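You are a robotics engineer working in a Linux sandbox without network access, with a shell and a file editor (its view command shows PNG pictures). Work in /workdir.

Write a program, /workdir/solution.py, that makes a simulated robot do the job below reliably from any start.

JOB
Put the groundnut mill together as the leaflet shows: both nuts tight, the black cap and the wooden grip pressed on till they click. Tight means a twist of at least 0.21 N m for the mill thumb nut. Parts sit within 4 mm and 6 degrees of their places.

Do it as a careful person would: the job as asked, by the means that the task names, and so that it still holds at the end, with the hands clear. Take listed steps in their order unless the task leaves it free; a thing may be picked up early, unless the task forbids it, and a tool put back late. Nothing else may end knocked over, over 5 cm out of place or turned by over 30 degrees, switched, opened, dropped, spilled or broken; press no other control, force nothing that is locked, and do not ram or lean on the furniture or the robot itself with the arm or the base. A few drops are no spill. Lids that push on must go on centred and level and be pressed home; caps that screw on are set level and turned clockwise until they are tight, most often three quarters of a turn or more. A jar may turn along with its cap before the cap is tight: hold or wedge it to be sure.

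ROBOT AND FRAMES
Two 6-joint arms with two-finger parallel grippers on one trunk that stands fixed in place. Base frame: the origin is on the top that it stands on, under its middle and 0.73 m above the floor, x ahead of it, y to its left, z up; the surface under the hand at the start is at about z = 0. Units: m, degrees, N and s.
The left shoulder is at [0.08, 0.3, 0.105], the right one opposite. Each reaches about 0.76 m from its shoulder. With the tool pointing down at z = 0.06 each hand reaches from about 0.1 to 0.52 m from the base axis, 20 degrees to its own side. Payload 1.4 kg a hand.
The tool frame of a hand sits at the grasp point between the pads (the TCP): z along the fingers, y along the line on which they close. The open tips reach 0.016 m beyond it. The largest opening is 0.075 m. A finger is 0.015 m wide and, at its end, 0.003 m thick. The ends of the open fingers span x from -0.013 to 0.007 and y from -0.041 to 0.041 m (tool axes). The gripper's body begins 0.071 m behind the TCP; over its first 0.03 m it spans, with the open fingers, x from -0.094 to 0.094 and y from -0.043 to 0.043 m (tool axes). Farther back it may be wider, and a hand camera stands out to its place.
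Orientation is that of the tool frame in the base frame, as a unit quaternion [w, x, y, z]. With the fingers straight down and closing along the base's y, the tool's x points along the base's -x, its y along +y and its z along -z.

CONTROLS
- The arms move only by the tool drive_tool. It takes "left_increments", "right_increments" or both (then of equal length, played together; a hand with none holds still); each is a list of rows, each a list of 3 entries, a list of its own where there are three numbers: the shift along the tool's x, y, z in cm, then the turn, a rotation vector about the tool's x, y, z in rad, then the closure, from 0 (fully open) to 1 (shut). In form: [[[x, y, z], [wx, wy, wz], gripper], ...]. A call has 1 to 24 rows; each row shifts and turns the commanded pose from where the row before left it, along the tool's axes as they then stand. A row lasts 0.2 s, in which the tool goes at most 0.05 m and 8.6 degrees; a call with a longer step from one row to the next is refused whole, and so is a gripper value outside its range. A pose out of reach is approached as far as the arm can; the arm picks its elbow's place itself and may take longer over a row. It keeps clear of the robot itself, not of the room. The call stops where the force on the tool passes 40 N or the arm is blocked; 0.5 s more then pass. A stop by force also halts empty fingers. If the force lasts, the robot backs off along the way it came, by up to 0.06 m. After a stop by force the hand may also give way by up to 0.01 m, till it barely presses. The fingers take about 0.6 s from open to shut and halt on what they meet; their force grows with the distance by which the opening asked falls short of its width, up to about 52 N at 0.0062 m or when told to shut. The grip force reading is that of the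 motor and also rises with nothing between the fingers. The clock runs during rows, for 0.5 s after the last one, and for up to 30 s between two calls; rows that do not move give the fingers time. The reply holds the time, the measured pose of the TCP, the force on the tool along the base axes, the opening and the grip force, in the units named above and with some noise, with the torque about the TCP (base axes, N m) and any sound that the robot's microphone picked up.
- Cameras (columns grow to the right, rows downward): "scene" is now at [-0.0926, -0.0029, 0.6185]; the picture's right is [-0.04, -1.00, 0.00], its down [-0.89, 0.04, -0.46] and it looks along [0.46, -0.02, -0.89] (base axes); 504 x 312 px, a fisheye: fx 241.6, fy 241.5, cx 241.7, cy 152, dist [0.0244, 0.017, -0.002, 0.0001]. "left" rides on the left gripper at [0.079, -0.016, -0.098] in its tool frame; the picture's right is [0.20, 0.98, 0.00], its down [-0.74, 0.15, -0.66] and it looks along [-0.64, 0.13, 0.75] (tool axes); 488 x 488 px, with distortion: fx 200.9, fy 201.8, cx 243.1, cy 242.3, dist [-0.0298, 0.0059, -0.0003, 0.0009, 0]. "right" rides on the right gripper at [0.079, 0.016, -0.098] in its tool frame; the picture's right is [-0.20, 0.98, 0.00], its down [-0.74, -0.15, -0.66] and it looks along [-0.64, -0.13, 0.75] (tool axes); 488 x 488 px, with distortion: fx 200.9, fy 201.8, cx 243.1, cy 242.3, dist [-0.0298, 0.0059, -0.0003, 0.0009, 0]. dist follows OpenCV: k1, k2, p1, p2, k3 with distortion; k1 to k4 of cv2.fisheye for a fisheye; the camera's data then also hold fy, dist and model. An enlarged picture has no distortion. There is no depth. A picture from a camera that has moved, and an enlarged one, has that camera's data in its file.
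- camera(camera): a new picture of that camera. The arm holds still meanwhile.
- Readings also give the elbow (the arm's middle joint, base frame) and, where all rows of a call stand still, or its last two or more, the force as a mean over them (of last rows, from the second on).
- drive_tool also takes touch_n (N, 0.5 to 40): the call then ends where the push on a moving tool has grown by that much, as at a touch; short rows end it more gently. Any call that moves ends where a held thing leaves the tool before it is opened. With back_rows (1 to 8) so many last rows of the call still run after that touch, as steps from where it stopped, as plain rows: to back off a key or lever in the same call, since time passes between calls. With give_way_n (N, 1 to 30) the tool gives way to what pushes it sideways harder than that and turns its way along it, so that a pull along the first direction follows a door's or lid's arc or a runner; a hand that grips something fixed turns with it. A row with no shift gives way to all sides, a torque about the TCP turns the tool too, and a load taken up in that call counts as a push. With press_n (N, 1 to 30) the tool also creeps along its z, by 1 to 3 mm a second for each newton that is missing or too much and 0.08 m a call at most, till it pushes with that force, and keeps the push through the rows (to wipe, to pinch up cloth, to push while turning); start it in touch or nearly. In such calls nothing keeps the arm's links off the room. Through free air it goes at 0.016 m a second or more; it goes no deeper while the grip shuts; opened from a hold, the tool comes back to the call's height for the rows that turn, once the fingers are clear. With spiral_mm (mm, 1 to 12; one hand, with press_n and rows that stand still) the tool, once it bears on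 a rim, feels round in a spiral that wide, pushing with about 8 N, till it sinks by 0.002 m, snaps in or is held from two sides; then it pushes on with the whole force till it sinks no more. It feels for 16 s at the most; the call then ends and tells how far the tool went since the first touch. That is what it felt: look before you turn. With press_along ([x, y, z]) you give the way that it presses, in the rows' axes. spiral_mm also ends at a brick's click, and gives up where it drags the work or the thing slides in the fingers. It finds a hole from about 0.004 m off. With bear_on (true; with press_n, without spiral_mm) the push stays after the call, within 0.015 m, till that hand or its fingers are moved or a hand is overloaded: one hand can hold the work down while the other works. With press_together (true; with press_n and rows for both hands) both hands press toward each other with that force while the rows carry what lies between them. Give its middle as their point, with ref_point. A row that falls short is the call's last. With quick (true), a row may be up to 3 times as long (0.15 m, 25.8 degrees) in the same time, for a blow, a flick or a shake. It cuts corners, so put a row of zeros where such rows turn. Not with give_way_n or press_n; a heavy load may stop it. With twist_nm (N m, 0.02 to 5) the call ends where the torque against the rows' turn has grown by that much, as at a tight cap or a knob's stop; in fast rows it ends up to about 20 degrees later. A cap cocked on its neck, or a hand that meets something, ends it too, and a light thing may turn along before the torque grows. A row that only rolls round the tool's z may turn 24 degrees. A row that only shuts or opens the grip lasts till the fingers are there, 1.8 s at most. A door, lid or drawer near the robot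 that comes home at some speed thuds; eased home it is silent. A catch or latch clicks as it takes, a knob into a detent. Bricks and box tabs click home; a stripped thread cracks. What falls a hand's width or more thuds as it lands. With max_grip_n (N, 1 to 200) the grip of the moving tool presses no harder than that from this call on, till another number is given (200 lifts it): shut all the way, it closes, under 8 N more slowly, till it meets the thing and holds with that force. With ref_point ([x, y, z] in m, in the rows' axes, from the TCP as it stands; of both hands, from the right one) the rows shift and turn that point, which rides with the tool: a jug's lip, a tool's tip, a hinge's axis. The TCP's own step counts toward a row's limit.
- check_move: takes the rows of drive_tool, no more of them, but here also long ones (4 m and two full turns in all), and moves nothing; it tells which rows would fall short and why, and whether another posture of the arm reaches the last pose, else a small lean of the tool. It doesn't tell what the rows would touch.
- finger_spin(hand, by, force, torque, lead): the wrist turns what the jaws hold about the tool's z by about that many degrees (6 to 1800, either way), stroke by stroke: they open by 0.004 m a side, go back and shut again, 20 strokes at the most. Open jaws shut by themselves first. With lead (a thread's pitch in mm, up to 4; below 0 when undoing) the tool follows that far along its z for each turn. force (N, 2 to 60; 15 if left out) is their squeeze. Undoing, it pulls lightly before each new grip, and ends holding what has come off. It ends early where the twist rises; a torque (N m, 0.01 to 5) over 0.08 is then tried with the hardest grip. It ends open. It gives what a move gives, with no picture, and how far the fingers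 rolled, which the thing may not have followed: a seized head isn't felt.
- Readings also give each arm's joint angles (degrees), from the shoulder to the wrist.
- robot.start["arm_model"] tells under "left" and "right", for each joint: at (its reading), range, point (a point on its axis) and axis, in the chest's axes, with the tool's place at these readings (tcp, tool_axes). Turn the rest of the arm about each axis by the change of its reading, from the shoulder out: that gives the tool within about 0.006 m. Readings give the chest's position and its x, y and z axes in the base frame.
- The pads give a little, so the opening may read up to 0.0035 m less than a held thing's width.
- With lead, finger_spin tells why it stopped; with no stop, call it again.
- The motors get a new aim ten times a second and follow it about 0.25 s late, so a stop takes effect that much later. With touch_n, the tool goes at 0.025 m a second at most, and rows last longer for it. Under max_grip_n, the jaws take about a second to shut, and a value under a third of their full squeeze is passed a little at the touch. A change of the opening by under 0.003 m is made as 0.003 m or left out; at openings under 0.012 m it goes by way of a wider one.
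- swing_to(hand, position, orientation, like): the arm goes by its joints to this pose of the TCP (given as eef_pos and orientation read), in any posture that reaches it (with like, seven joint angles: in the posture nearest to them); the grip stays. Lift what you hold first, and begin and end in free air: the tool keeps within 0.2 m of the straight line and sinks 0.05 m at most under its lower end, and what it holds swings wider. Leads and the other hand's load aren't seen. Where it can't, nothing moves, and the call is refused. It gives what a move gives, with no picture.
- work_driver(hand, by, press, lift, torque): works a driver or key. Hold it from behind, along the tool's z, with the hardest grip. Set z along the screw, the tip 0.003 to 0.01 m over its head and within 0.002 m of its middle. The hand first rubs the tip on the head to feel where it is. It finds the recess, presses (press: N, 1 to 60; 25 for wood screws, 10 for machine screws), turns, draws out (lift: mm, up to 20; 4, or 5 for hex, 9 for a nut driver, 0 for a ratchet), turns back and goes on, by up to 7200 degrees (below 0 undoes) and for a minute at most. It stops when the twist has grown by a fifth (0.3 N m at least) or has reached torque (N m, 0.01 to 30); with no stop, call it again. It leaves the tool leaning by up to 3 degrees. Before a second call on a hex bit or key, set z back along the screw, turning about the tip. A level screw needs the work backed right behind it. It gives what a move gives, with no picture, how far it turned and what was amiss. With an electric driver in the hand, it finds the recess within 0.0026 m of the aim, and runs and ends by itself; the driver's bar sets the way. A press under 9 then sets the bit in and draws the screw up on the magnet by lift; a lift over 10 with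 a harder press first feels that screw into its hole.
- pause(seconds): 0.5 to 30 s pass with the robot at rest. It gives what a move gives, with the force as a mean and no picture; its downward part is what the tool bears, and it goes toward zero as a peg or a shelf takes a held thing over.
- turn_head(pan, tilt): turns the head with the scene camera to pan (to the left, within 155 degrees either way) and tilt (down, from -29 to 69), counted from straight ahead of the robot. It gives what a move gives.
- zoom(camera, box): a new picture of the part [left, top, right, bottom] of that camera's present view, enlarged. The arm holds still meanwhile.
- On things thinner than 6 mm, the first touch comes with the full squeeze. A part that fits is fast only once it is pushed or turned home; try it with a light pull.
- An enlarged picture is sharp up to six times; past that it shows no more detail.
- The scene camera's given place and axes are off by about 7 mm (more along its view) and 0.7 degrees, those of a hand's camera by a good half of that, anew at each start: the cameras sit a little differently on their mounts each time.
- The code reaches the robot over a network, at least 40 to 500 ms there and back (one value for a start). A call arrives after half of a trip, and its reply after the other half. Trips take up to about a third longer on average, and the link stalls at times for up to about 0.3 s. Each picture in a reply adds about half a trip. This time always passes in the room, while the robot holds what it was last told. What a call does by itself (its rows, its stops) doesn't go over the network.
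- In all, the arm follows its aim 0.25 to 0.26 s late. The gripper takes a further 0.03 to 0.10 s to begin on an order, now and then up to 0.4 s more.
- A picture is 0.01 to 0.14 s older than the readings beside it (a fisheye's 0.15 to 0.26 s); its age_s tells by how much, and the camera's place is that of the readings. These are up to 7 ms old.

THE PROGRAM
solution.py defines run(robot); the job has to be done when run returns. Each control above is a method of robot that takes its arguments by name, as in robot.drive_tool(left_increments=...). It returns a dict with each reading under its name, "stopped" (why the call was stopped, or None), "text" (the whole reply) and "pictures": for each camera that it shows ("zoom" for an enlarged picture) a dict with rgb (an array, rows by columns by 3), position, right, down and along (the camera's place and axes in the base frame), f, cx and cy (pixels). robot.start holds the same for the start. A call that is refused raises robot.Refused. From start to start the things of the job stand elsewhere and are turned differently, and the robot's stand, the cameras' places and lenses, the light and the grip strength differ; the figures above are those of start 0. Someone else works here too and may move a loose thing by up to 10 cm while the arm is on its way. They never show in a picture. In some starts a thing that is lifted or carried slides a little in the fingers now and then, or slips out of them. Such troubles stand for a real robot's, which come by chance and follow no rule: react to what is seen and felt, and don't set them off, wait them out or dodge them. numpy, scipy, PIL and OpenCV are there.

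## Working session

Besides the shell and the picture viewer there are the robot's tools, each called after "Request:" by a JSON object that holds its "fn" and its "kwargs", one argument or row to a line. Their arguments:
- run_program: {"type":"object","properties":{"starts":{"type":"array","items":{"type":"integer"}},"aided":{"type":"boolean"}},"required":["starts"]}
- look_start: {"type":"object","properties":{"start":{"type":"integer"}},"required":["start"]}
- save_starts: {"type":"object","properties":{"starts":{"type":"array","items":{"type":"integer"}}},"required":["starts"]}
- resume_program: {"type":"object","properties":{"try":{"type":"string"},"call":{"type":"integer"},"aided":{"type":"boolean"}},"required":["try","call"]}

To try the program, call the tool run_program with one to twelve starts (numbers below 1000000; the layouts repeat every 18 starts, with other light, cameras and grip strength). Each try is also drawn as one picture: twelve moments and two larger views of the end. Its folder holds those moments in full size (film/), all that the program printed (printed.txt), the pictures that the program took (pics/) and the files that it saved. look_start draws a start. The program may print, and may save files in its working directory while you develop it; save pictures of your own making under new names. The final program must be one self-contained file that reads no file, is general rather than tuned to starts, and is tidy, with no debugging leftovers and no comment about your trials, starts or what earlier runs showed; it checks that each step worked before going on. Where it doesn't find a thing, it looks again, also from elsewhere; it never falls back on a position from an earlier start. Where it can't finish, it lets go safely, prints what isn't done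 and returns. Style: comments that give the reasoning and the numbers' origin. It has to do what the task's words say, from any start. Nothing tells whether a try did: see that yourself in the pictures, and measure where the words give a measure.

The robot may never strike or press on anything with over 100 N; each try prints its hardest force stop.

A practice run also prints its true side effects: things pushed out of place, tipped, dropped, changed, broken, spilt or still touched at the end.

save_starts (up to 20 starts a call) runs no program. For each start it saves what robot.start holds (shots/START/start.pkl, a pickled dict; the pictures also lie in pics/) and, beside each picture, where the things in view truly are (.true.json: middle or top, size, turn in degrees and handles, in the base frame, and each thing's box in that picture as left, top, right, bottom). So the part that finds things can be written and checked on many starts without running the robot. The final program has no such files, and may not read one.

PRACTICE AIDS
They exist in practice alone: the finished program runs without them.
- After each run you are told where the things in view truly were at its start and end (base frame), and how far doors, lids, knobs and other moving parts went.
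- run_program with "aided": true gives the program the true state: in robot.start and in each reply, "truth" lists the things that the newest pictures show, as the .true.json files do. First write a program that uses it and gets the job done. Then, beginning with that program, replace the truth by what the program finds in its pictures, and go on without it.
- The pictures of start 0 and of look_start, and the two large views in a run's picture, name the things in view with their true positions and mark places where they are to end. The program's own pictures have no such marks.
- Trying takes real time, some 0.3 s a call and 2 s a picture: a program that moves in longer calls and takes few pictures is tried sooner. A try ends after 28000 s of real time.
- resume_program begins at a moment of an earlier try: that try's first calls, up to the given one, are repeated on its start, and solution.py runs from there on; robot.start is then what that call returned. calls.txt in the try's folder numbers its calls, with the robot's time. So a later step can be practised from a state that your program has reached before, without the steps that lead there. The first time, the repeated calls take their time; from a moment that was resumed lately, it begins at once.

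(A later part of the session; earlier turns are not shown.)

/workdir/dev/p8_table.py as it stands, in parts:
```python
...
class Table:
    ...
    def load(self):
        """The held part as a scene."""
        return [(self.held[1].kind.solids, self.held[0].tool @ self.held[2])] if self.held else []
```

```bash
cd /workdir/dev; cat harness.py main_dev.py dbg.py; ls ../runs/012_start0 ../runs/012_start0/* | head -100; cat ../runs/012_start0/log.txt | head -150
```

```text
# ======================= development harness (not in the final file)
import pickle, time, os, sys, traceback
np.set_printoptions(linewidth=200, suppress=True, precision=2)
LOG = open('log.txt', 'w')
def log(*a):
    print(f'[{Count.n}]', *a, file=LOG, flush=True)
class Count:
    n = 0
    pics = 0
class Spy:
    def __init__(s, r): s.r = r; s.start = r.start; s.Refused = r.Refused
    def __getattr__(s, k):
        f = getattr(s.r, k)
        def g(**kw):
            out = f(**kw); Count.n += 1
            if k == 'drive_tool':
                h = 'left' if 'left_increments' in kw else 'right'
                extra = [l for l in out['text'].split('\n') if not l.startswith(('left_', 'right_', 'time_s', 'chest', 'head pan', 'left joints', 'right joints'))]
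                log('   drive', h[0], len(kw[h + '_increments']), {a: b for a, b in kw.items() if 'incr' not in a} or '', np.array(out[h + '_eef_pos']) * 1000,
                    'F', np.round(out[h + '_wrist_force']).astype(int), 'M', np.array(out[h + '_wrist_torque']), 'o %.1f' % (out[h + '_opening'] * 1000), out['stopped'] or '', ' '.join(extra)[:260])
            return out
        return g
def overlay(view, scene, others=()):
    im = view.rgb.copy()
    for i, (s, T) in enumerate(scene):
        p, a = visible_edges(view, s, T, [x for j, x in enumerate(scene) if j != i] + list(others), 7)
        for u in (view.project(p) if len(p) else []): cv2.circle(im, tuple(np.round(u * 16).astype(int)), 12, (0, 255, 0), -1, cv2.LINE_AA, 4)
    return im
_fit = fit
def fit(views, solids, T, others=(), spread=(5 * MM, 3 * DEG), prior=None, reach=4 * MM, pivot=None):
    out = _fit(views, solids, T, others, spread, prior, reach, pivot)
    who = sys._getframe(1); who = who.f_back if who.f_code.co_name.startswith('<') else who
    who = who.f_code.co_name
    if who not in ('judged', 'find_stand'):
        P = T if prior is None else prior; m = hull_of(solids).mean(0) if pivot is None else pivot
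        name = next((k for k, v in KINDS.items() if v.solids is solids), 'stand' if solids is STAND else '?')
        log(who, name, 'sup %.2f' % out[1], 'd', (carry(out[0], m) - carry(P, m)) * 1000, 'r', turn_of(out[0] @ inverse(P)) / DEG, 'sd', np.sqrt(np.diag(out[2]))[:3] * 1000, np.sqrt(np.diag(out[2]))[3:] / DEG)
        for j, v in enumerate(views):
            cv2.imwrite(f'f{Count.n:04d}_{who}_{name.replace(" ", "")}{j or ""}.jpg', overlay(v, [(solids, out[0])], others)[..., ::-1])
    return out
_travel = Table.travel
def travel(s, arm, goal, gap=None):
    t = time.time(); _travel(s, arm, goal, gap); log('travel', arm.side, 'q', np.round(arm.q / DEG), 't %.1f' % (time.time() - t))
Table.travel = travel
_take = Fitter.take
def take(s, part, m):
    T = m.source @ m.grasp.tool; Z = m.target @ m.grasp.tool
    f = lambda T: 'head %.0f tilt %.0f' % (np.arctan2(-T[0, 1], T[1, 1]) / DEG, np.arccos(-T[2, 2]) / DEG)
    log('=== TAKE', part.name, m.arm.side, 'merit %.2f' % m.merit, 'at', part.middle * 1000, f(T), '->', f(Z), 'pt', m.grasp.point * 1000, 'twist %.0f' % (m.twist / DEG)); return _take(s, part, m)
Fitter.take = take
def pack(job):
    P = lambda p: p and (p.name, p.T)
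    arms = [{k: v for k, v in a.__dict__.items() if k not in ('robot', 'linkage', 'reply', 'lens')} for a in job.arms]
    d = {k: v for k, v in job.__dict__.items() if k not in ('robot', 'arms', 'loose', 'fitted', 'holder', 'held', 'head', 'grasp')}
    held = job.held and (job.arms.index(job.held[0]), P(job.held[1]), job.held[2], job.grasp.__dict__)
    lens = lambda v: {k: x for k, x in v.__dict__.items() if k not in ('rgb', 'log')}
    return dict(d=d, arms=arms, links=[a.linkage.__dict__ for a in job.arms], lenses=[lens(a.lens) for a in job.arms], loose=[P(p) for p in job.loose], fitted=[P(p) for p in job.fitted], holder=P(job.holder), held=held, head=lens(job.head), n=Count.n)
def unpack(S, robot, cls):
    def make(c, d):
        o = c.__new__(c); o.__dict__.update(d); return o
    job = make(cls, S['d']); job.robot = robot
    job.arms = [make(Arm, dict(a, robot=robot, linkage=make(Linkage, k), lens=make(View, l))) for a, k, l in zip(S['arms'], S['links'], S['lenses'])]
    job.loose = [Part(*p) for p in S['loose']]; job.fitted = [Part(*p) for p in S['fitted']]; job.holder = S['holder'] and Part(*S['holder'])
    job.head = make(View, S['head']); job.held = S['held'] and (job.arms[S['held'][0]], Part(*S['held'][1]), S['held'][2])
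    if job.held: job.grasp = make(Grasp, S['held'][3])
    Count.n = S['n']; return job
def save(job, tag):
    pickle.dump(pack(job), open(f'state_{tag}.pkl', 'wb')); log('#### saved', tag); print(tag, Count.n, end='; ')
def run(robot):
    robot = Spy(robot)
    try:
        job = Fitter(robot); job.begin(); save(job, 0)
        log([(p.name, p.middle * 1000) for p in job.loose], job.left_edge, len(job.clutter), job.stand[:3, 3])
        for i in range(0, 3):
            job.step(SEATS[i]); save(job, i + 1)
    except Exception:
        log(traceback.format_exc()); print(traceback.format_exc()[-400:])
import pickle
exec(open('/workdir/dev/p1_geom.py').read()); exec(open('/workdir/dev/p2_vision.py').read())
from mont import mont
def draw(view,scene,others=(),k=1,cols=((0,255,0),(255,255,0),(0,255,255),(255,0,255))):
    im=cv2.resize(view.rgb,None,fx=k,fy=k,interpolation=cv2.INTER_CUBIC)
    for i,(s,T) in enumerate(scene):
        p,a=visible_edges(view,s,T,[x for j,x in enumerate(scene) if j!=i]+list(others))
        if len(p)==0: continue
        for u in view.project(p): cv2.circle(im,tuple(np.round((u+0.5)*k*16-8).astype(int)),10,cols[i%len(cols)],-1,cv2.LINE_AA,4)
    return im
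exec(open('/workdir/dev/p3_models.py').read()); exec(open('/workdir/dev/p4_kin.py').read())
np.set_printoptions(linewidth=200,suppress=True)
def toolT(r,h):
    q=r[h+'_orientation']; return pose(r[h+'_eef_pos'],Rotation.from_quat([*q[1:],q[0]]).as_matrix())
exec(open('/workdir/dev/p5_find.py').read())
exec(open('/workdir/dev/p6_arm.py').read())
exec(open('/workdir/dev/p7_plan.py').read())
../runs/012_start0/calls.txt
../runs/012_start0/f0017_get_bearings_stand.jpg
../runs/012_start0/f0019_sight_bowl.jpg
../runs/012_start0/f0023_sight_bowl.jpg
../runs/012_start0/f0025_sight_bowl.jpg
../runs/012_start0/f0030_see_hold_bowl.jpg
../runs/012_start0/f0033_get_bearings_stand.jpg
../runs/012_start0/f0034_see_hold_bowl.jpg
../runs/012_start0/f0039_get_bearings_stand.jpg
../runs/012_start0/f0040_see_hold_bowl.jpg
../runs/012_start0/f0052_get_bearings_stand.jpg
../runs/012_start0/f0054_sight_spindle.jpg
../runs/012_start0/f0057_sight_spindle.jpg
../runs/012_start0/f0059_sight_spindle.jpg
../runs/012_start0/f0064_see_hold_spindle.jpg
../runs/012_start0/f0066_get_bearings_stand.jpg
../runs/012_start0/f0067_see_hold_spindle.jpg
../runs/012_start0/f0074_get_bearings_stand.jpg
../runs/012_start0/f0075_see_hold_spindle.jpg
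../runs/012_start0/f0090_sight_lowerburr.jpg
../runs/012_start0/f0092_sight_lowerburr.jpg
../runs/012_start0/f0094_sight_lowerburr.jpg
../runs/012_start0/f0098_see_hold_lowerburr.jpg
../runs/012_start0/f0100_get_bearings_stand.jpg
../runs/012_start0/f0101_see_hold_lowerburr.jpg
../runs/012_start0/f0102_see_spindle_spindle.jpg
../runs/012_start0/f0106_get_bearings_stand.jpg
../runs/012_start0/f0107_see_hold_lowerburr.jpg
../runs/012_start0/f0108_see_spindle_spindle.jpg
../runs/012_start0/film.png
../runs/012_start0/log.txt
../runs/012_start0/printed.txt
../runs/012_start0/solution.py
../runs/012_start0/state_0.pkl
../runs/012_start0/state_1.pkl
../runs/012_start0/state_2.pkl
../runs/012_start0/state_3.pkl

../runs/012_start0:
calls.txt
f0017_get_bearings_stand.jpg
f0019_sight_bowl.jpg
f0023_sight_bowl.jpg
f0025_sight_bowl.jpg
f0030_see_hold_bowl.jpg
f0033_get_bearings_stand.jpg
f0034_see_hold_bowl.jpg
f0039_get_bearings_stand.jpg
f0040_see_hold_bowl.jpg
f0052_get_bearings_stand.jpg
f0054_sight_spindle.jpg
f0057_sight_spindle.jpg
f0059_sight_spindle.jpg
f0064_see_hold_spindle.jpg
f0066_get_bearings_stand.jpg
f0067_see_hold_spindle.jpg
f0074_get_bearings_stand.jpg
f0075_see_hold_spindle.jpg
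f0090_sight_lowerburr.jpg
f0092_sight_lowerburr.jpg
f0094_sight_lowerburr.jpg
f0098_see_hold_lowerburr.jpg
f0100_get_bearings_stand.jpg
f0101_see_hold_lowerburr.jpg
f0102_see_spindle_spindle.jpg
f0106_get_bearings_stand.jpg
f0107_see_hold_lowerburr.jpg
f0108_see_spindle_spindle.jpg
film
film.png
log.txt
pics
printed.txt
solution.py
state_0.pkl
state_1.pkl
state_2.pkl
state_3.pkl

../runs/012_start0/film:
00_0s.png
01_14s.png
02_29s.png
03_39s.png
04_61s.png
05_72s.png
06_85s.png
07_97s.png
08_111s.png
09_124s.png
10_144s.png
11_157s.png

../runs/012_start0/pics:
000_left.json
000_left.png
000_right.json
000_right.png
000_scene.json
000_scene.png
[1]    drive l 14  [329.3 297.5 300.3] F [2 0 5] M [-0.05  0.1  -0.01] o 75.0  
[1] travel left q [ -1. 115.  80.  75.   1.  -1.] t 1.7
[2]    drive l 13  [299.2 298.8 532.8] F [ 0  0 -1] M [-0.06  0.11  0.03] o 75.0  
[2] travel left q [  0. 130.  75.  40.  -1.   0.] t 1.6
[4]    drive r 14  [ 330.8 -296.8  300.1] F [ 1 -1  2] M [0.04 0.08 0.09] o 75.0  
[4] travel right q [  1. 115.  80.  75.  -1.   1.] t 1.8
[5]    drive r 15  [ 296.4 -298.1  532. ] F [ 0 -3 -4] M [0.03 0.12 0.09] o 75.0  
[5] travel right q [ -1. 130.  75.  40.   2.  -0.] t 1.9
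[14] #### saved 0
[14] [('spindle', array([ 419.16, -187.39,   99.46])), ('bowl', array([401.54, 283.62,  17.07])), ('hopper', array([216.82, 270.99,  26.14])), ('crank', array([474.99,  86.45,  20.52])), ('bridge', array([127.  ,  88.9 ,   6.99])), ('nut', array([ 451.63, -314.61,    9.49])), ('nut', array([ 346.41, -143.37,    9.49])), ('grip', array([ 605.08, -262.95,   13.39])), ('upper burr', array([ 244.74, -177.28,   10.49])), ('lower burr', array([153.36, -37.58,   7.5 ])), ('collar', array([ 245.46, -283.77,   15.  ])), ('worm', array([ 385.83, -262.47,   16.99])), ('cap', array([256.44, -97.3 ,  10.  ]))] 0.35400000000000076 58816 [0.36 0.02 0.  ]
[14] === TAKE bowl left merit 0.45 at [401.54 283.62  17.07] head -0 tilt 22 -> head -40 tilt 22 pt [ 0.  0. 17.] twist 0
[15]    drive l 24  [260.5 109.2 170.5] F [-2  3 -3] M [-0.06 -0.04 -0.06] o 75.0  
[16]    drive l 1  [260.  109.5 170.3] F [-3  2 -3] M [-0.08 -0.03 -0.06] o 75.0  
[16] travel left q [-43.  95.  85.  83.  -1.  -1.] t 7.0
[17] get_bearings stand sup 0.62 d [2.67 0.36 0.68] r [ 0.68 -0.78 -0.23] sd [0.43 0.29 0.6 ] [0.2  0.28 0.2 ]
[17] get_bearings stand sup 0.62 d [ 1.98 -0.2   0.44] r [ 0.7  -0.79 -0.21] sd [0.75 0.56 1.03] [0.2  0.28 0.2 ]
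[17] get_bearings stand sup 0.62 d [ 1.98 -0.21  0.45] r [ 0.7  -0.79 -0.21] sd [0.75 0.56 1.03] [0.2  0.28 0.2 ]
[18]    drive l 16  [406.4 286.3  60.7] F [-1  0  2] M [-0.02  0.05 -0.04] o 53.9  
[18] travel left q [-3. 83. 99. 51.  3. -3.] t 2.4
[19] sight bowl sup 0.61 d [-1.79  1.18 -0.07] r [ 0.67 -0.6   0.02] sd [0.14 0.06 0.15] [0.16 0.13 2.99]
[20]    drive l 3  [398.8 282.9  48.9] F [ 1 -1  2] M [0.03 0.08 0.06] o 53.9  
[21]    drive l 2  [399.1 284.6  48.8] F [-3 -1  0] M [0.03 0.04 0.05] o 53.9  
[22]    drive l 2  [399.7 285.6  50.5] F [-3  1 -2] M [-0.01 -0.03 -0.09] o 53.9  
[23] sight bowl sup 0.50 d [-0.04 -1.7  -0.1 ] r [ 0.77 -0.76  0.02] sd [0.11 0.05 0.11] [0.12 0.11 2.99]
[24]    drive l 4 {'touch_n': 25} [399.5 282.   29.1] F [0 0 1] M [0.03 0.09 0.08] o 53.9  
[25] sight bowl sup 0.54 d [-0.07 -1.09 -1.18] r [ 0.22  0.95 -0.  ] sd [0.11 0.05 0.1 ] [0.13 0.1  2.99]
[26]    drive l 2  [399.7 280.7  25.6] F [-1  1  3] M [-0.05  0.05 -0.05] o 53.9  
[27]    drive l 2  [399.2 281.6  24.5] F [ 0 -1  3] M [-0.02  0.13  0.  ] o 53.9  
[28]    drive l 1  [398.6 281.7  23.1] F [ 2 -1  2] M [0.02 0.04 0.  ] o 35.9  
[29]    drive l 6  [396.1 281.2  73. ] F [-3  0 -5] M [-0.06 -0.03 -0.09] o 35.9  
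[30] see_hold bowl sup 0.55 d [-0.99 -0.39 -1.19] r [-0.28  1.19  0.1 ] sd [0.08 0.06 0.12] [0.78 0.1  1.84]
[31]    drive l 24  [420.5  33.1 140.1] F [ 8 -4  2] M [ 0.05  0.1  -0.09] o 35.9  
[32]    drive l 7  [359.2  22.8  94.1] F [-1  2 -3] M [ 0.03  0.04 -0.07] o 35.9  
[32] travel left q [-43.  72.  77.  62.   2.  -4.] t 18.6
[33] get_bearings stand sup 0.65 d [-1.27 -2.46  2.35] r [-0.39 -0.1   0.07] sd [0.39 0.1  0.32] [0.09 0.31 0.13]
[33] get_bearings stand sup 0.65 d [-1.27 -2.46  2.35] r [-0.39 -0.1   0.07] sd [0.39 0.1  0.32] [0.09 0.31 0.13]
[34] see_hold bowl sup 0.54 d [ 0.07 -0.04 -0.02] r [-0.07  0.05  0.02] sd [0.08 0.06 0.12] [0.79 0.1  1.84]
[35]    drive l 2  [355.8  19.8  91.4] F [ 6 -4  1] M [ 0.05  0.05 -0.07] o 35.9  
[36]    drive l 2  [356.1  20.4  90.6] F [ 6 -5  1] M [ 0.08  0.03 -0.07] o 35.9  
[37]    drive l 2  [355.1  20.7  89.8] F [ 6 -5  1] M [ 0.09  0.07 -0.05] o 35.9  
[38]    drive l 2  [355.2  21.   90.4] F [ 4 -4  0] M [ 0.03  0.03 -0.04] o 35.9  
[39] get_bearings stand sup 0.67 d [-0.08  0.18  0.03] r [-0.07  0.23  0.07] sd [0.37 0.1  0.3 ] [0.09 0.32 0.13]
[39] get_bearings stand sup 0.67 d [-0.1   0.19  0.02] r [-0.06  0.22  0.06] sd [0.37 0.1  0.3 ] [0.09 0.32 0.13]
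[40] see_hold bowl sup 0.55 d [ 0.    0.   -0.01] r [ 0.04 -0.01 -0.02] sd [0.08 0.06 0.12] [0.79 0.1  1.84]
[41]    drive l 2  [355.2  20.8  90.4] F [ 0  0 -3] M [ 0.02  0.06 -0.06] o 35.9  
[42]    drive l 4 {'touch_n': 20} [357.5  19.7  80.9] F [-5  4  3] M [ 0.04 -0.02  0.01] o 33.7  
[43]    drive l 4 {'touch_n': 20} [357.4  18.9  76.7] F [-4  4 16] M [0.08 0.17 0.08] o 33.7  
[44]    drive l 5 {'touch_n': 20} [355.2  20.6  69.3] F [-5  4 32] M [0.11 0.33 0.05] o 33.7  
[45]    drive l 5 {'touch_n': 20} [356.8  18.7  76.7] F [-6  5 14] M [0.05 0.07 0.02] o 33.7 stopped in row 3 (left hand): the force on the tool passed its limit at 48 N (the readings are from after the stop); the commanded pose is now the measured one stops so far: 1, the hardest at 48 N stopped in row 3 (left hand): the force on the tool passed its limit at 48 N (the readings are from after the stop); the commanded pose is now the measured one
[46]    drive l 1  [356.9  18.   78.8] F [-1  2  0] M [ 0.03  0.02 -0.01] o 45.5  stops so far: 1, the hardest at 48 N
[47]    drive l 6  [354.8  20.3 112.7] F [ 1  0 -1] M [-0.04 -0.03  0.  ] o 45.5  stops so far: 1, the hardest at 48 N
[47] #### saved 1
[47] === TAKE spindle right merit 1.00 at [ 419.16 -187.39   99.46] head 18 tilt 65 -> head 50 tilt 65 pt [  0.   0. 120.] twist 0
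[48]    drive l 24  [294.7 289.7 538.9] F [-1  2  4] M [-0.04  0.1  -0.09] o 74.6  stops so far: 1, the hardest at 48 N
[49]    drive l 1  [294.9 291.3 539.3] F [-1 -1 -2] M [-0.05  0.11  0.  ] o 74.6  stops so far: 1, the hardest at 48 N
[49] travel left q [ -6. 130.  74.  40.   5.   3.] t 3.9
[50]    drive r 24  [262.7 -73.3 166.5] F [ 0 -2  0] M [ 0.08 -0.01  0.06] o 75.0  stops so far: 1, the hardest at 48 N
[51]    drive r 1  [262.6 -73.5 166.5] F [ 0 -1  1] M [ 0.04 -0.02  0.05] o 75.0  stops so far: 1, the hardest at 48 N
[51] travel right q [48. 89. 80. 82. -0.  1.] t 3.1
[52] get_bearings stand sup 0.53 d [-1.74 10.21 14.42] r [ 4.48 -0.81 -3.03] sd [0.51 0.4  0.68] [0.22 0.34 0.2 ]
[52] get_bearings stand sup 0.53 d [-7.62 10.2   5.63] r [ 4.46 -0.8  -3.01] sd [0.91 0.56 1.11] [0.22 0.34 0.2 ]
[52] get_bearings stand sup 0.53 d [-7.68 10.17  5.59] r [ 4.49 -0.82 -3.02] sd [0.91 0.56 1.11] [0.22 0.34 0.2 ]
[53]    drive r 22  [ 368.8 -192.1  153.3] F [3 3 2] M [-0.04  0.13 -0.05] o 28.4  stops so far: 1, the hardest at 48 N
[53] travel right q [ 18. 125. 134.  11.   1.   3.] t 2.2
[54] sight spindle sup 0.71 d [ 4.46 -9.57 -1.26] r [-0.63 -0.15 -0.1 ] sd [3.58 0.6  1.44] [0.2  0.68 2.68]
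[55]    drive r 3  [ 382.6 -199.3  143.3] F [-4  0 -2] M [ 0.03  0.1  -0.1 ] o 28.4  stops so far: 1, the hardest at 48 N
[56]    drive r 2  [ 385.8 -197.8  146. ] F [-1  0 -2] M [ 0.01  0.06 -0.05] o 28.4  stops so far: 1, the hardest at 48 N
[57] sight spindle sup 0.69 d [-0.17  0.79 -0.26] r [-0.84 -0.24  0.69] sd [1.59 0.37 0.97] [0.21 0.66 2.64]
[58]    drive r 5 {'touch_n': 25} [ 412.2 -188.6  131.3] F [-5 -2 -1] M [-0.09  0.09  0.  ] o 28.4  stops so far: 1, the hardest at 48 N
[59] sight spindle sup 0.73 d [0.04 2.33 0.32] r [-0.75 -0.19  0.43] sd [1.42 0.31 1.06] [0.19 0.66 2.67]
[60]    drive r 2  [ 412.5 -185.6  131.8] F [-4 -2 -1] M [-0.08  0.05  0.03] o 28.4  stops so far: 1, the hardest at 48 N
[61]    drive r 2  [ 413.8 -186.7  132. ] F [-5 -1 -1] M [-0.09  0.1   0.  ] o 28.4  stops so far: 1, the hardest at 48 N
[62]    drive r 1  [ 414.3 -187.   132.8] F [-5 -1  1] M [ 0.01 -0.12  0.03] o 9.0  stops so far: 1, the hardest at 48 N
[63]    drive r 6  [ 412.6 -187.6  177.8] F [ 1  0 -4] M [-0.03 -0.15  0.02] o 8.8  stops so far: 1, the hardest at 48 N
[64] see_hold spindle sup 0.84 d [-0.43 -0.69 -0.74] r [ 0.11 -1.66 -0.23] sd [1.32 0.29 1.34] [1.79 1.09 0.93]
[65]    drive r 16  [348.6  38.4 207.8] F [ 0 -1  4] M [-0.17  0.17  0.02] o 8.8  stops so far: 1, the hardest at 48 N
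[65] travel right q [ 47.  97. 105.  13.   5.   4.] t 4.5
[66] get_bearings stand sup 0.51 d [-1.   -1.46  1.64] r [ 0.4  -0.7  -0.89] sd [0.68 0.19 0.41] [0.19 0.34 0.39]
[66] get_bearings stand sup 0.55 d [-0.94 -2.1  11.39] r [ 0.92 -1.07 -0.3 ] sd [0.63 0.17 0.37] [0.15 0.26 0.38]
[67] see_hold spindle sup 0.67 d [-0.51 -0.2  -0.58] r [ 0.08 -1.08 -0.17] sd [1.33 0.3  1.35] [1.77 1.1  0.97]
[68]    drive r 3  [348.5  32.6 207.9] F [2 6 4] M [ 0.17  0.01 -0.08] o 8.8  stops so far: 1, the hardest at 48 N
[69]    drive r 2  [346.6  32.2 207.4] F [1 1 1] M [0.24 0.06 0.04] o 8.8  stops so far: 1, the hardest at 48 N
[70]    drive r 2  [347.5  30.9 206.7] F [-2  2  5] M [ 0.19  0.06 -0.01] o 8.8  stops so far: 1, the hardest at 48 N
[71]    drive r 2  [347.   30.3 205.9] F [0 3 8] M [0.05 0.16 0.03] o 8.8  stops so far: 1, the hardest at 48 N
[72]    drive r 2  [346.2  29.5 205.6] F [ 0  4 10] M [0.06 0.21 0.01] o 8.8  stops so far: 1, the hardest at 48 N
[73]    drive r 2  [345.6  28.7 205.1] F [ 0  2 10] M [0.12 0.15 0.  ] o 8.8  stops so far: 1, the hardest at 48 N
[74] get_bearings stand sup 0.42 d [ 4.13  1.22 -3.46] r [-0.94  0.53 -0.41] sd [0.72 0.19 0.43] [0.22 0.38 0.42]
[74] get_bearings stand sup 0.43 d [ 2.23  0.57 -3.23] r [-0.98  0.65 -1.65] sd [0.69 0.18 0.41] [0.21 0.4  0.39]
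[75] see_hold spindle sup 0.74 d [-0.47 -0.11 -0.31] r [-0.3  -1.69  0.53] sd [1.34 0.3  1.36] [1.74 1.1  1.01]
[76]    drive r 3  [348.2  34.5 202.8] F [-2  0  9] M [0.2  0.14 0.05] o 8.8  stops so far: 1, the hardest at 48 N
[77]    drive r 2  [348.3  34.  201.8] F [-1  1 12] M [0.15 0.23 0.12] o 8.8  stops so far: 1, the hardest at 48 N
[78]    drive r 2  [348.8  33.5 201.6] F [-3  2 10] M [0.32 0.16 0.09] o 8.8  stops so far: 1, the hardest at 48 N
[79]    drive r 2  [348.4  31.5 201.3] F [-2  5 15] M [0.18 0.3  0.14] o 9.0  stops so far: 1, the hardest at 48 N
[80]    drive r 2  [349.5  29.7 200.9] F [ 0  5 14] M [0.24 0.32 0.05] o 9.0  stops so far: 1, the hardest at 48 N
[81]    drive r 2  [348.2  13.8 181.1] F [-2  0  6] M [ 0.24  0.07 -0.03] o 9.0  stops so far: 1, the hardest at 48 N
[82]    drive r 5 {'touch_n': 20} [351.1  26.9 181.8] F [ 0 -1 12] M [-0.21  0.23  0.  ] o 8.8  stops so far: 1, the hardest at 48 N
[83]    drive r 3 {'touch_n': 20} [352.   30.1 181.3] F [ 1 -2 12] M [-0.28  0.07  0.04] o 8.8  stops so far: 1, the hardest at 48 N
[84]    drive r 4 {'touch_n': 20} [354.6  32.3 179.4] F [-3 -2 13] M [-0.35 -0.04 -0.04] o 8.6  stops so far: 1, the hardest at 48 N
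[85]    drive r 5 {'touch_n': 20} [353.7  33.3 173.6] F [ 2 -1 16] M [-0.41 -0.05 -0.03] o 8.6  stops so far: 1, the hardest at 48 N
[86]    drive r 1  [322.2   8.3 118.4] F [ 0 -2  2] M [-0.01 -0.13  0.  ] o 20.5  stops so far: 1, the hardest at 48 N
[87]    drive r 6  [323.    8.3 159.4] F [ 0 -1 -3] M [ 0.03 -0.13 -0.02] o 20.5  stops so far: 1, the hardest at 48 N
[87] #### saved 2
[87] === TAKE lower burr right merit 0.95 at [153.36 -37.58   7.5 ] head 80 tilt 34 -> head 50 tilt 34 pt [0. 0. 9.] twist 0
[88]    drive l 5  [298.4 301.7 534.6] F [0 0 4] M [0.05 0.06 0.1 ] o 74.6  stops so far: 1, the hardest at 48 N
[88] travel left q [  0. 130.  75.  40.   0.  -0.] t 1.1
[89]    drive r 11  [143.3 -30.6  65.2] F [2 4 0] M [ 0.04 -0.03 -0.06] o 72.6  stops so far: 1, the hardest at 48 N
[89] travel right q [ 70. 111. 127.  36.   5.  -4.] t 1.6
[90] sight lower burr sup 0.62 d [-8.63  4.25 -2.67] r [0.14 0.76 0.  ] sd [0.07 0.21 0.15] [0.18 0.2  3.  ]
[91]    drive r 3  [137.1 -31.3  52.7] F [1 0 3] M [-0.07  0.06  0.1 ] o 72.6  stops so far: 1, the hardest at 48 N
[92] sight lower burr sup 0.57 d [ 0.12 -0.21 -0.27] r [0.15 0.87 0.02] sd [0.05 0.12 0.08] [0.11 0.11 2.99]
[93]    drive r 4 {'touch_n': 25} [136.8 -30.8  33.8] F [-1  0  2] M [-0.06  0.07 -0.08] o 72.6  stops so far: 1, the hardest at 48 N
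[94] sight lower burr sup 0.56 d [ 0.82  0.21 -0.43] r [0.24 0.91 0.01] sd [0.05 0.13 0.06] [0.1  0.1  2.99]
[95]    drive r 2  [138.3 -30.7  29.8] F [-3 -2 -1] M [-0.06  0.01 -0.08] o 72.6  stops so far: 1, the hardest at 48 N
[96]    drive r 1  [138.5 -30.2  30. ] F [-2 -3 -1] M [ 0.14 -0.01 -0.06] o 51.5  stops so far: 1, the hardest at 48 N
[97]    drive r 6  [136.7 -37.9  75.8] F [-1  1 -7] M [ 0.07 -0.03 -0.05] o 51.5  stops so far: 1, the hardest at 48 N
[98] see_hold lower burr sup 0.59 d [ 0.73 -0.21 -0.11] r [-0.97 -0.06  0.64] sd [0.1  0.05 0.15] [1.1  0.09 1.67]
[99]    drive r 22  [348.1  22.3 258.6] F [-5 -6 -9] M [ 0.11 -0.03 -0.09] o 51.5  stops so far: 1, the hardest at 48 N
[99] travel right q [48. 72. 43. 82.  1.  1.] t 5.1
[100] get_bearings stand sup 0.59 d [ 0.18  0.43 -2.02] r [0.71 1.04 1.4 ] sd [0.38 0.2  0.48] [0.1  0.1  0.13]
[100] get_bearings stand sup 0.59 d [ 0.18  0.43 -2.02] r [0.71 1.04 1.4 ] sd [0.38 0.2  0.48] [0.1  0.1  0.13]
[101] see_hold lower burr sup 0.57 d [ 0.04 -0.01 -0.07] r [-0.01  0.06  0.01] sd [0.11 0.05 0.16] [1.1  0.09 1.67]
[102] see_spindle spindle sup 0.13 d [ 0.1  -0.05  0.02] r [-0.46  0.25  0.01] sd [0.27 0.26 0.28] [0.14 0.15 0.66]
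[103]    drive r 2  [347.3  29.  248.9] F [3 4 0] M [-0.11  0.   -0.04] o 51.5  stops so far: 1, the hardest at 48 N
[104]    drive r 2  [347.3  28.5 250.8] F [6 6 4] M [-0.12  0.04 -0.01] o 51.5  stops so far: 1, the hardest at 48 N
[105]    drive r 2  [347.3  28.5 250.9] F [6 6 3] M [-0.16  0.01  0.03] o 51.5  stops so far: 1, the hardest at 48 N
[106] get_bearings stand sup 0.59 d [ 0.31 -0.45  1.32] r [ 0.21 -0.18 -0.13] sd [0.39 0.21 0.48] [0.11 0.11 0.15]
[106] get_bearings stand sup 0.59 d [ 0.31 -0.45  1.32] r [ 0.21 -0.18 -0.13] sd [0.39 0.21 0.48] [0.11 0.11 0.15]
[107] see_hold lower burr sup 0.57 d [ 0.04  0.01 -0.05] r [ 0.01  0.03 -0.01] sd [0.1  0.05 0.15] [1.1  0.09 1.67]
[108] see_spindle spindle sup 0.17 d [ 0.03 -0.05  0.05] r [-0.2  -0.27  0.15] sd [0.27 0.27 0.28] [0.14 0.15 0.66]
[109]    drive r 2  [346.2  27.3 252.3] F [ 2  1 -4] M [-0.06 -0.01 -0.01] o 51.5  stops so far: 1, the hardest at 48 N
[110]    drive r 4 {'touch_n': 20} [344.5  26.8 240. ] F [7 6 3] M [-0.04  0.07  0.1 ] o 51.5  stops so far: 1, the hardest at 48 N
[111]    drive r 4 {'touch_n': 20} [347.6  26.5 226.4] F [5 7 3] M [-0.05  0.08 -0.03] o 51.5  stops so far: 1, the hardest at 48 N
[112]    drive r 4 {'touch_n': 20} [345.3  27.2 211. ] F [6 6 2] M [-0.03  0.12 -0.03] o 51.5  stops so far: 1, the hardest at 48 N
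[113]    drive r 4 {'touch_n': 20} [345.3  27.4 197.9] F [6 6 2] M [-0.07  0.09 -0.01] o 51.5  stops so far: 1, the hardest at 48 N
[114]    drive r 1  [347.7  29.5 201.1] F [-1  0 -3] M [-0.06  0.08 -0.01] o 65.6  heard: thud stops so far: 1, the hardest at 48 N
[115]    drive r 8  [347.5  28.2 264.5] F [-6 -5 -6] M [ 0.1  -0.05 -0.02] o 65.6  stops so far: 1, the hardest at 48 N
[115] #### saved 3
```

```bash
cd /workdir/dev; cat mont.py; cd ../runs/012_start0; python -c "
import sys; sys.path.insert(0,'/workdir/dev')
import cv2, numpy as np
fs=['f0039_get_bearings_stand.jpg','f0040_see_hold_bowl.jpg','f0052_get_bearings_stand.jpg','f0059_sight_spindle.jpg','f0066_get_bearings_stand.jpg','f0067_see_hold_spindle.jpg','f0074_get_bearings_stand.jpg','f0075_see_hold_spindle.jpg']
ims=[cv2.resize(cv2.imread(f),(480,480)) for f in fs]
cv2.imwrite('/tmp/m.png',np.vstack([np.hstack(ims[:4]),np.hstack(ims[4:])]))
"
```

```text
import cv2,numpy as np
def mont(ims,cols,size,path,labels=None):
    out=[]
    for i,im in enumerate(ims):
        im=np.asarray(im); h,w=im.shape[:2]; k=size/max(h,w)
        t=np.zeros((size,size,3),np.uint8); r=cv2.resize(im,(int(w*k),int(h*k)),interpolation=cv2.INTER_AREA if k<1 else cv2.INTER_CUBIC); t[:r.shape[0],:r.shape[1]]=r
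        if labels: cv2.putText(t,str(labels[i]),(3,14),0,0.45,(255,255,0),1)
        out.append(t)
    while len(out)%cols: out.append(np.zeros((size,size,3),np.uint8))
    cv2.imwrite(path,np.vstack([np.hstack(out[i:i+cols]) for i in range(0,len(out),cols)])[...,::-1])
```

View /tmp/m.png

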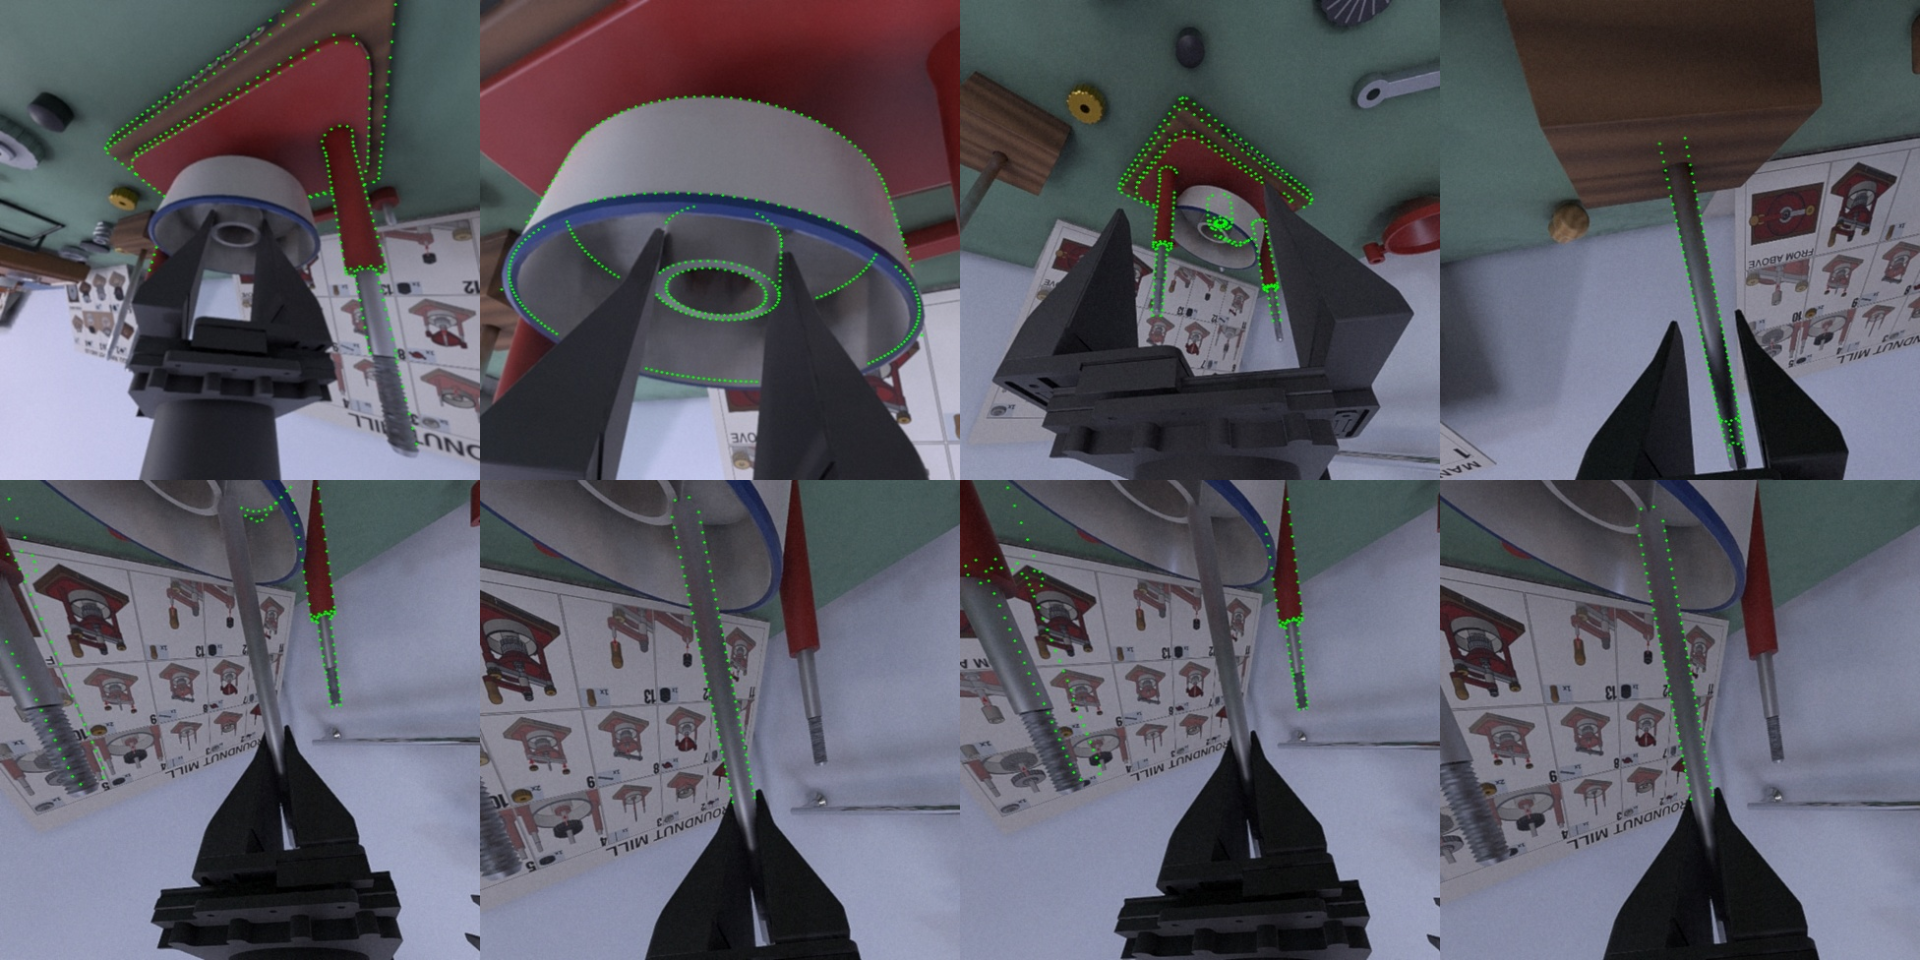

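```bash
cd /workdir; ls shots | head -30; python - <<'E'
import json,glob
f=sorted(glob.glob('shots/0/pics/*.true.json')+glob.glob('shots/0/*.true.json'))
print(f)
d=json.load(open(f[-1]))
print(json.dumps(d)[:2500])
E
cat runs/012_start0/printed.txt | head -20; head -5 runs/012_start0/calls.txt | cut -c1-300
```

```text
0
1
10
11
12
13
14
15
16
17
2
3
4
6
7
8
9
['shots/0/pics/000_left.true.json', 'shots/0/pics/000_right.true.json', 'shots/0/pics/000_scene.true.json']
{"time_s": 0.0, "things": [{"name": "paste bowl", "centre": [0.405, 0.283, 0.017], "size": [0.112, 0.109, 0.034], "yaw": -98.0, "tilt": 0, "foot_top_z": [0.0, 0.034], "box": [130, 91, 165, 124]}, {"name": "mill spindle", "centre": [0.418, -0.19, 0.1], "size": [0.01, 0.01, 0.187], "yaw": -92.0, "tilt": 0, "foot_top_z": [0.006, 0.193], "box": [288, 55, 303, 93]}, {"name": "lower burr", "centre": [0.153, -0.037, 0.008], "size": [0.056, 0.056, 0.015], "yaw": 146.0, "tilt": 0, "foot_top_z": [0.0, 0.015], "box": [239, 164, 260, 185]}, {"name": "upper burr", "centre": [0.243, -0.178, 0.011], "size": [0.056, 0.056, 0.021], "yaw": -37.0, "tilt": 0, "foot_top_z": [0.0, 0.021], "box": [286, 135, 305, 153]}, {"name": "feed worm", "centre": [0.384, -0.265, 0.017], "size": [0.025, 0.025, 0.034], "yaw": 147.0, "tilt": 0, "foot_top_z": [0.0, 0.034], "box": [310, 98, 318, 110]}, {"name": "mill hopper", "centre": [0.219, 0.271, 0.026], "size": [0.166, 0.106, 0.052], "yaw": -176.0, "tilt": 0, "foot_top_z": [0.0, 0.052], "box": [123, 127, 159, 183]}, {"name": "bridge bar", "centre": [0.127, 0.089, 0.007], "size": [0.168, 0.024, 0.014], "yaw": 143.0, "tilt": 0, "foot_top_z": [0.0, 0.014], "box": [182, 162, 225, 213]}, {"name": "spacer collar", "centre": [0.243, -0.285, 0.015], "size": [0.022, 0.022, 0.03], "yaw": 36.0, "tilt":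 0, "foot_top_z": [0.0, 0.03], "box": [324, 135, 334, 147]}, {"name": "mill crank", "centre": [0.477, 0.083, 0.021], "size": [0.118, 0.024, 0.041], "yaw": 99.0, "tilt": 0, "foot_top_z": [0.0, 0.041], "box": [191, 83, 225, 95]}, {"name": "mill thumb nut", "centre": [0.346, -0.145, 0.01], "size": [0.03, 0.03, 0.019], "yaw": -18.0, "tilt": 0, "foot_top_z": [0.0, 0.019], "box": [275, 110, 286, 120]}, {"name": "mill thumb nut", "centre": [0.45, -0.318, 0.01], "size": [0.03, 0.03, 0.019], "yaw": 32.0, "tilt": 0, "foot_top_z": [0.0, 0.019], "box": [319, 86, 329, 95]}, {"name": "spindle cap", "centre": [0.256, -0.098, 0.01], "size": [0.022, 0.022, 0.02], "yaw": -14.0, "tilt": 0, "foot_top_z": [0.0, 0.02], "box": [264, 137, 273, 146]}, {"name": "crank grip", "centre": [0.603, -0.266, 0.014], "size": [0.029, 0.029, 0.056], "yaw": -25.0, "tilt": 87, "foot_top_z": [-0.002, 0.029], "box": [299, 54, 306, 68]}, {"name": "little burner cap", "centre": [0.425, -0.385, 0.008], "size": [0.056, 0.056, 0.015], "yaw": -90.0, "tilt": 0, "foot_top_z": [0.0, 0.015], "box": [335, 89, 351, 104]}, {"name": "spindle holder", "centre": [0.418, -0.19, 0.023], "size": [0.08, 0.07, 0.045
0 14; 1 47; 2 87; 3 115; 1 3.4 s drive_tool
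2 6.6 s drive_tool
3 6.6 s zoom
4 10.1 s drive_tool
5 13.6 s drive_tool
```

```bash
cd /workdir/runs/012_start0; ls pics | grep png | tr '\n' ' '; python -c "
import cv2, numpy as np
a=cv2.imread('f0052_get_bearings_stand.jpg'); print(a.shape)
h=a.shape[0]
a=cv2.resize(a[int(h*.3):int(h*.7),int(h*.35):int(h*.75)],(600,600),interpolation=cv2.INTER_CUBIC)
b=cv2.imread('film/04_61s.png'); print(b.shape)
b=cv2.resize(b,None,fx=600/b.shape[0],fy=600/b.shape[0])
cv2.imwrite('/tmp/m.png',np.hstack([a,b]))
"
```

```text
000_left.png 000_right.png 000_scene.png 004_zoom.png 008_zoom.png 010_scene.png 011_zoom.png 012_zoom.png 013_zoom.png 014_zoom.png 015_zoom.png 016_zoom.png 020_zoom.png 023_zoom.png 027_zoom.png 030_zoom.png 035_zoom.png 039_zoom.png 040_zoom.png 046_zoom.png 047_zoom.png 063_zoom.png 066_zoom.png 069_zoom.png 071_zoom.png 077_zoom.png 080_zoom.png 081_zoom.png 089_zoom.png 090_zoom.png 107_zoom.png 110_zoom.png 112_zoom.png 116_zoom.png 119_zoom.png 120_zoom.png 121_zoom.png 125_zoom.png 126_zoom.png 127_zoom.png (488, 488, 3)
(400, 640, 3)
```

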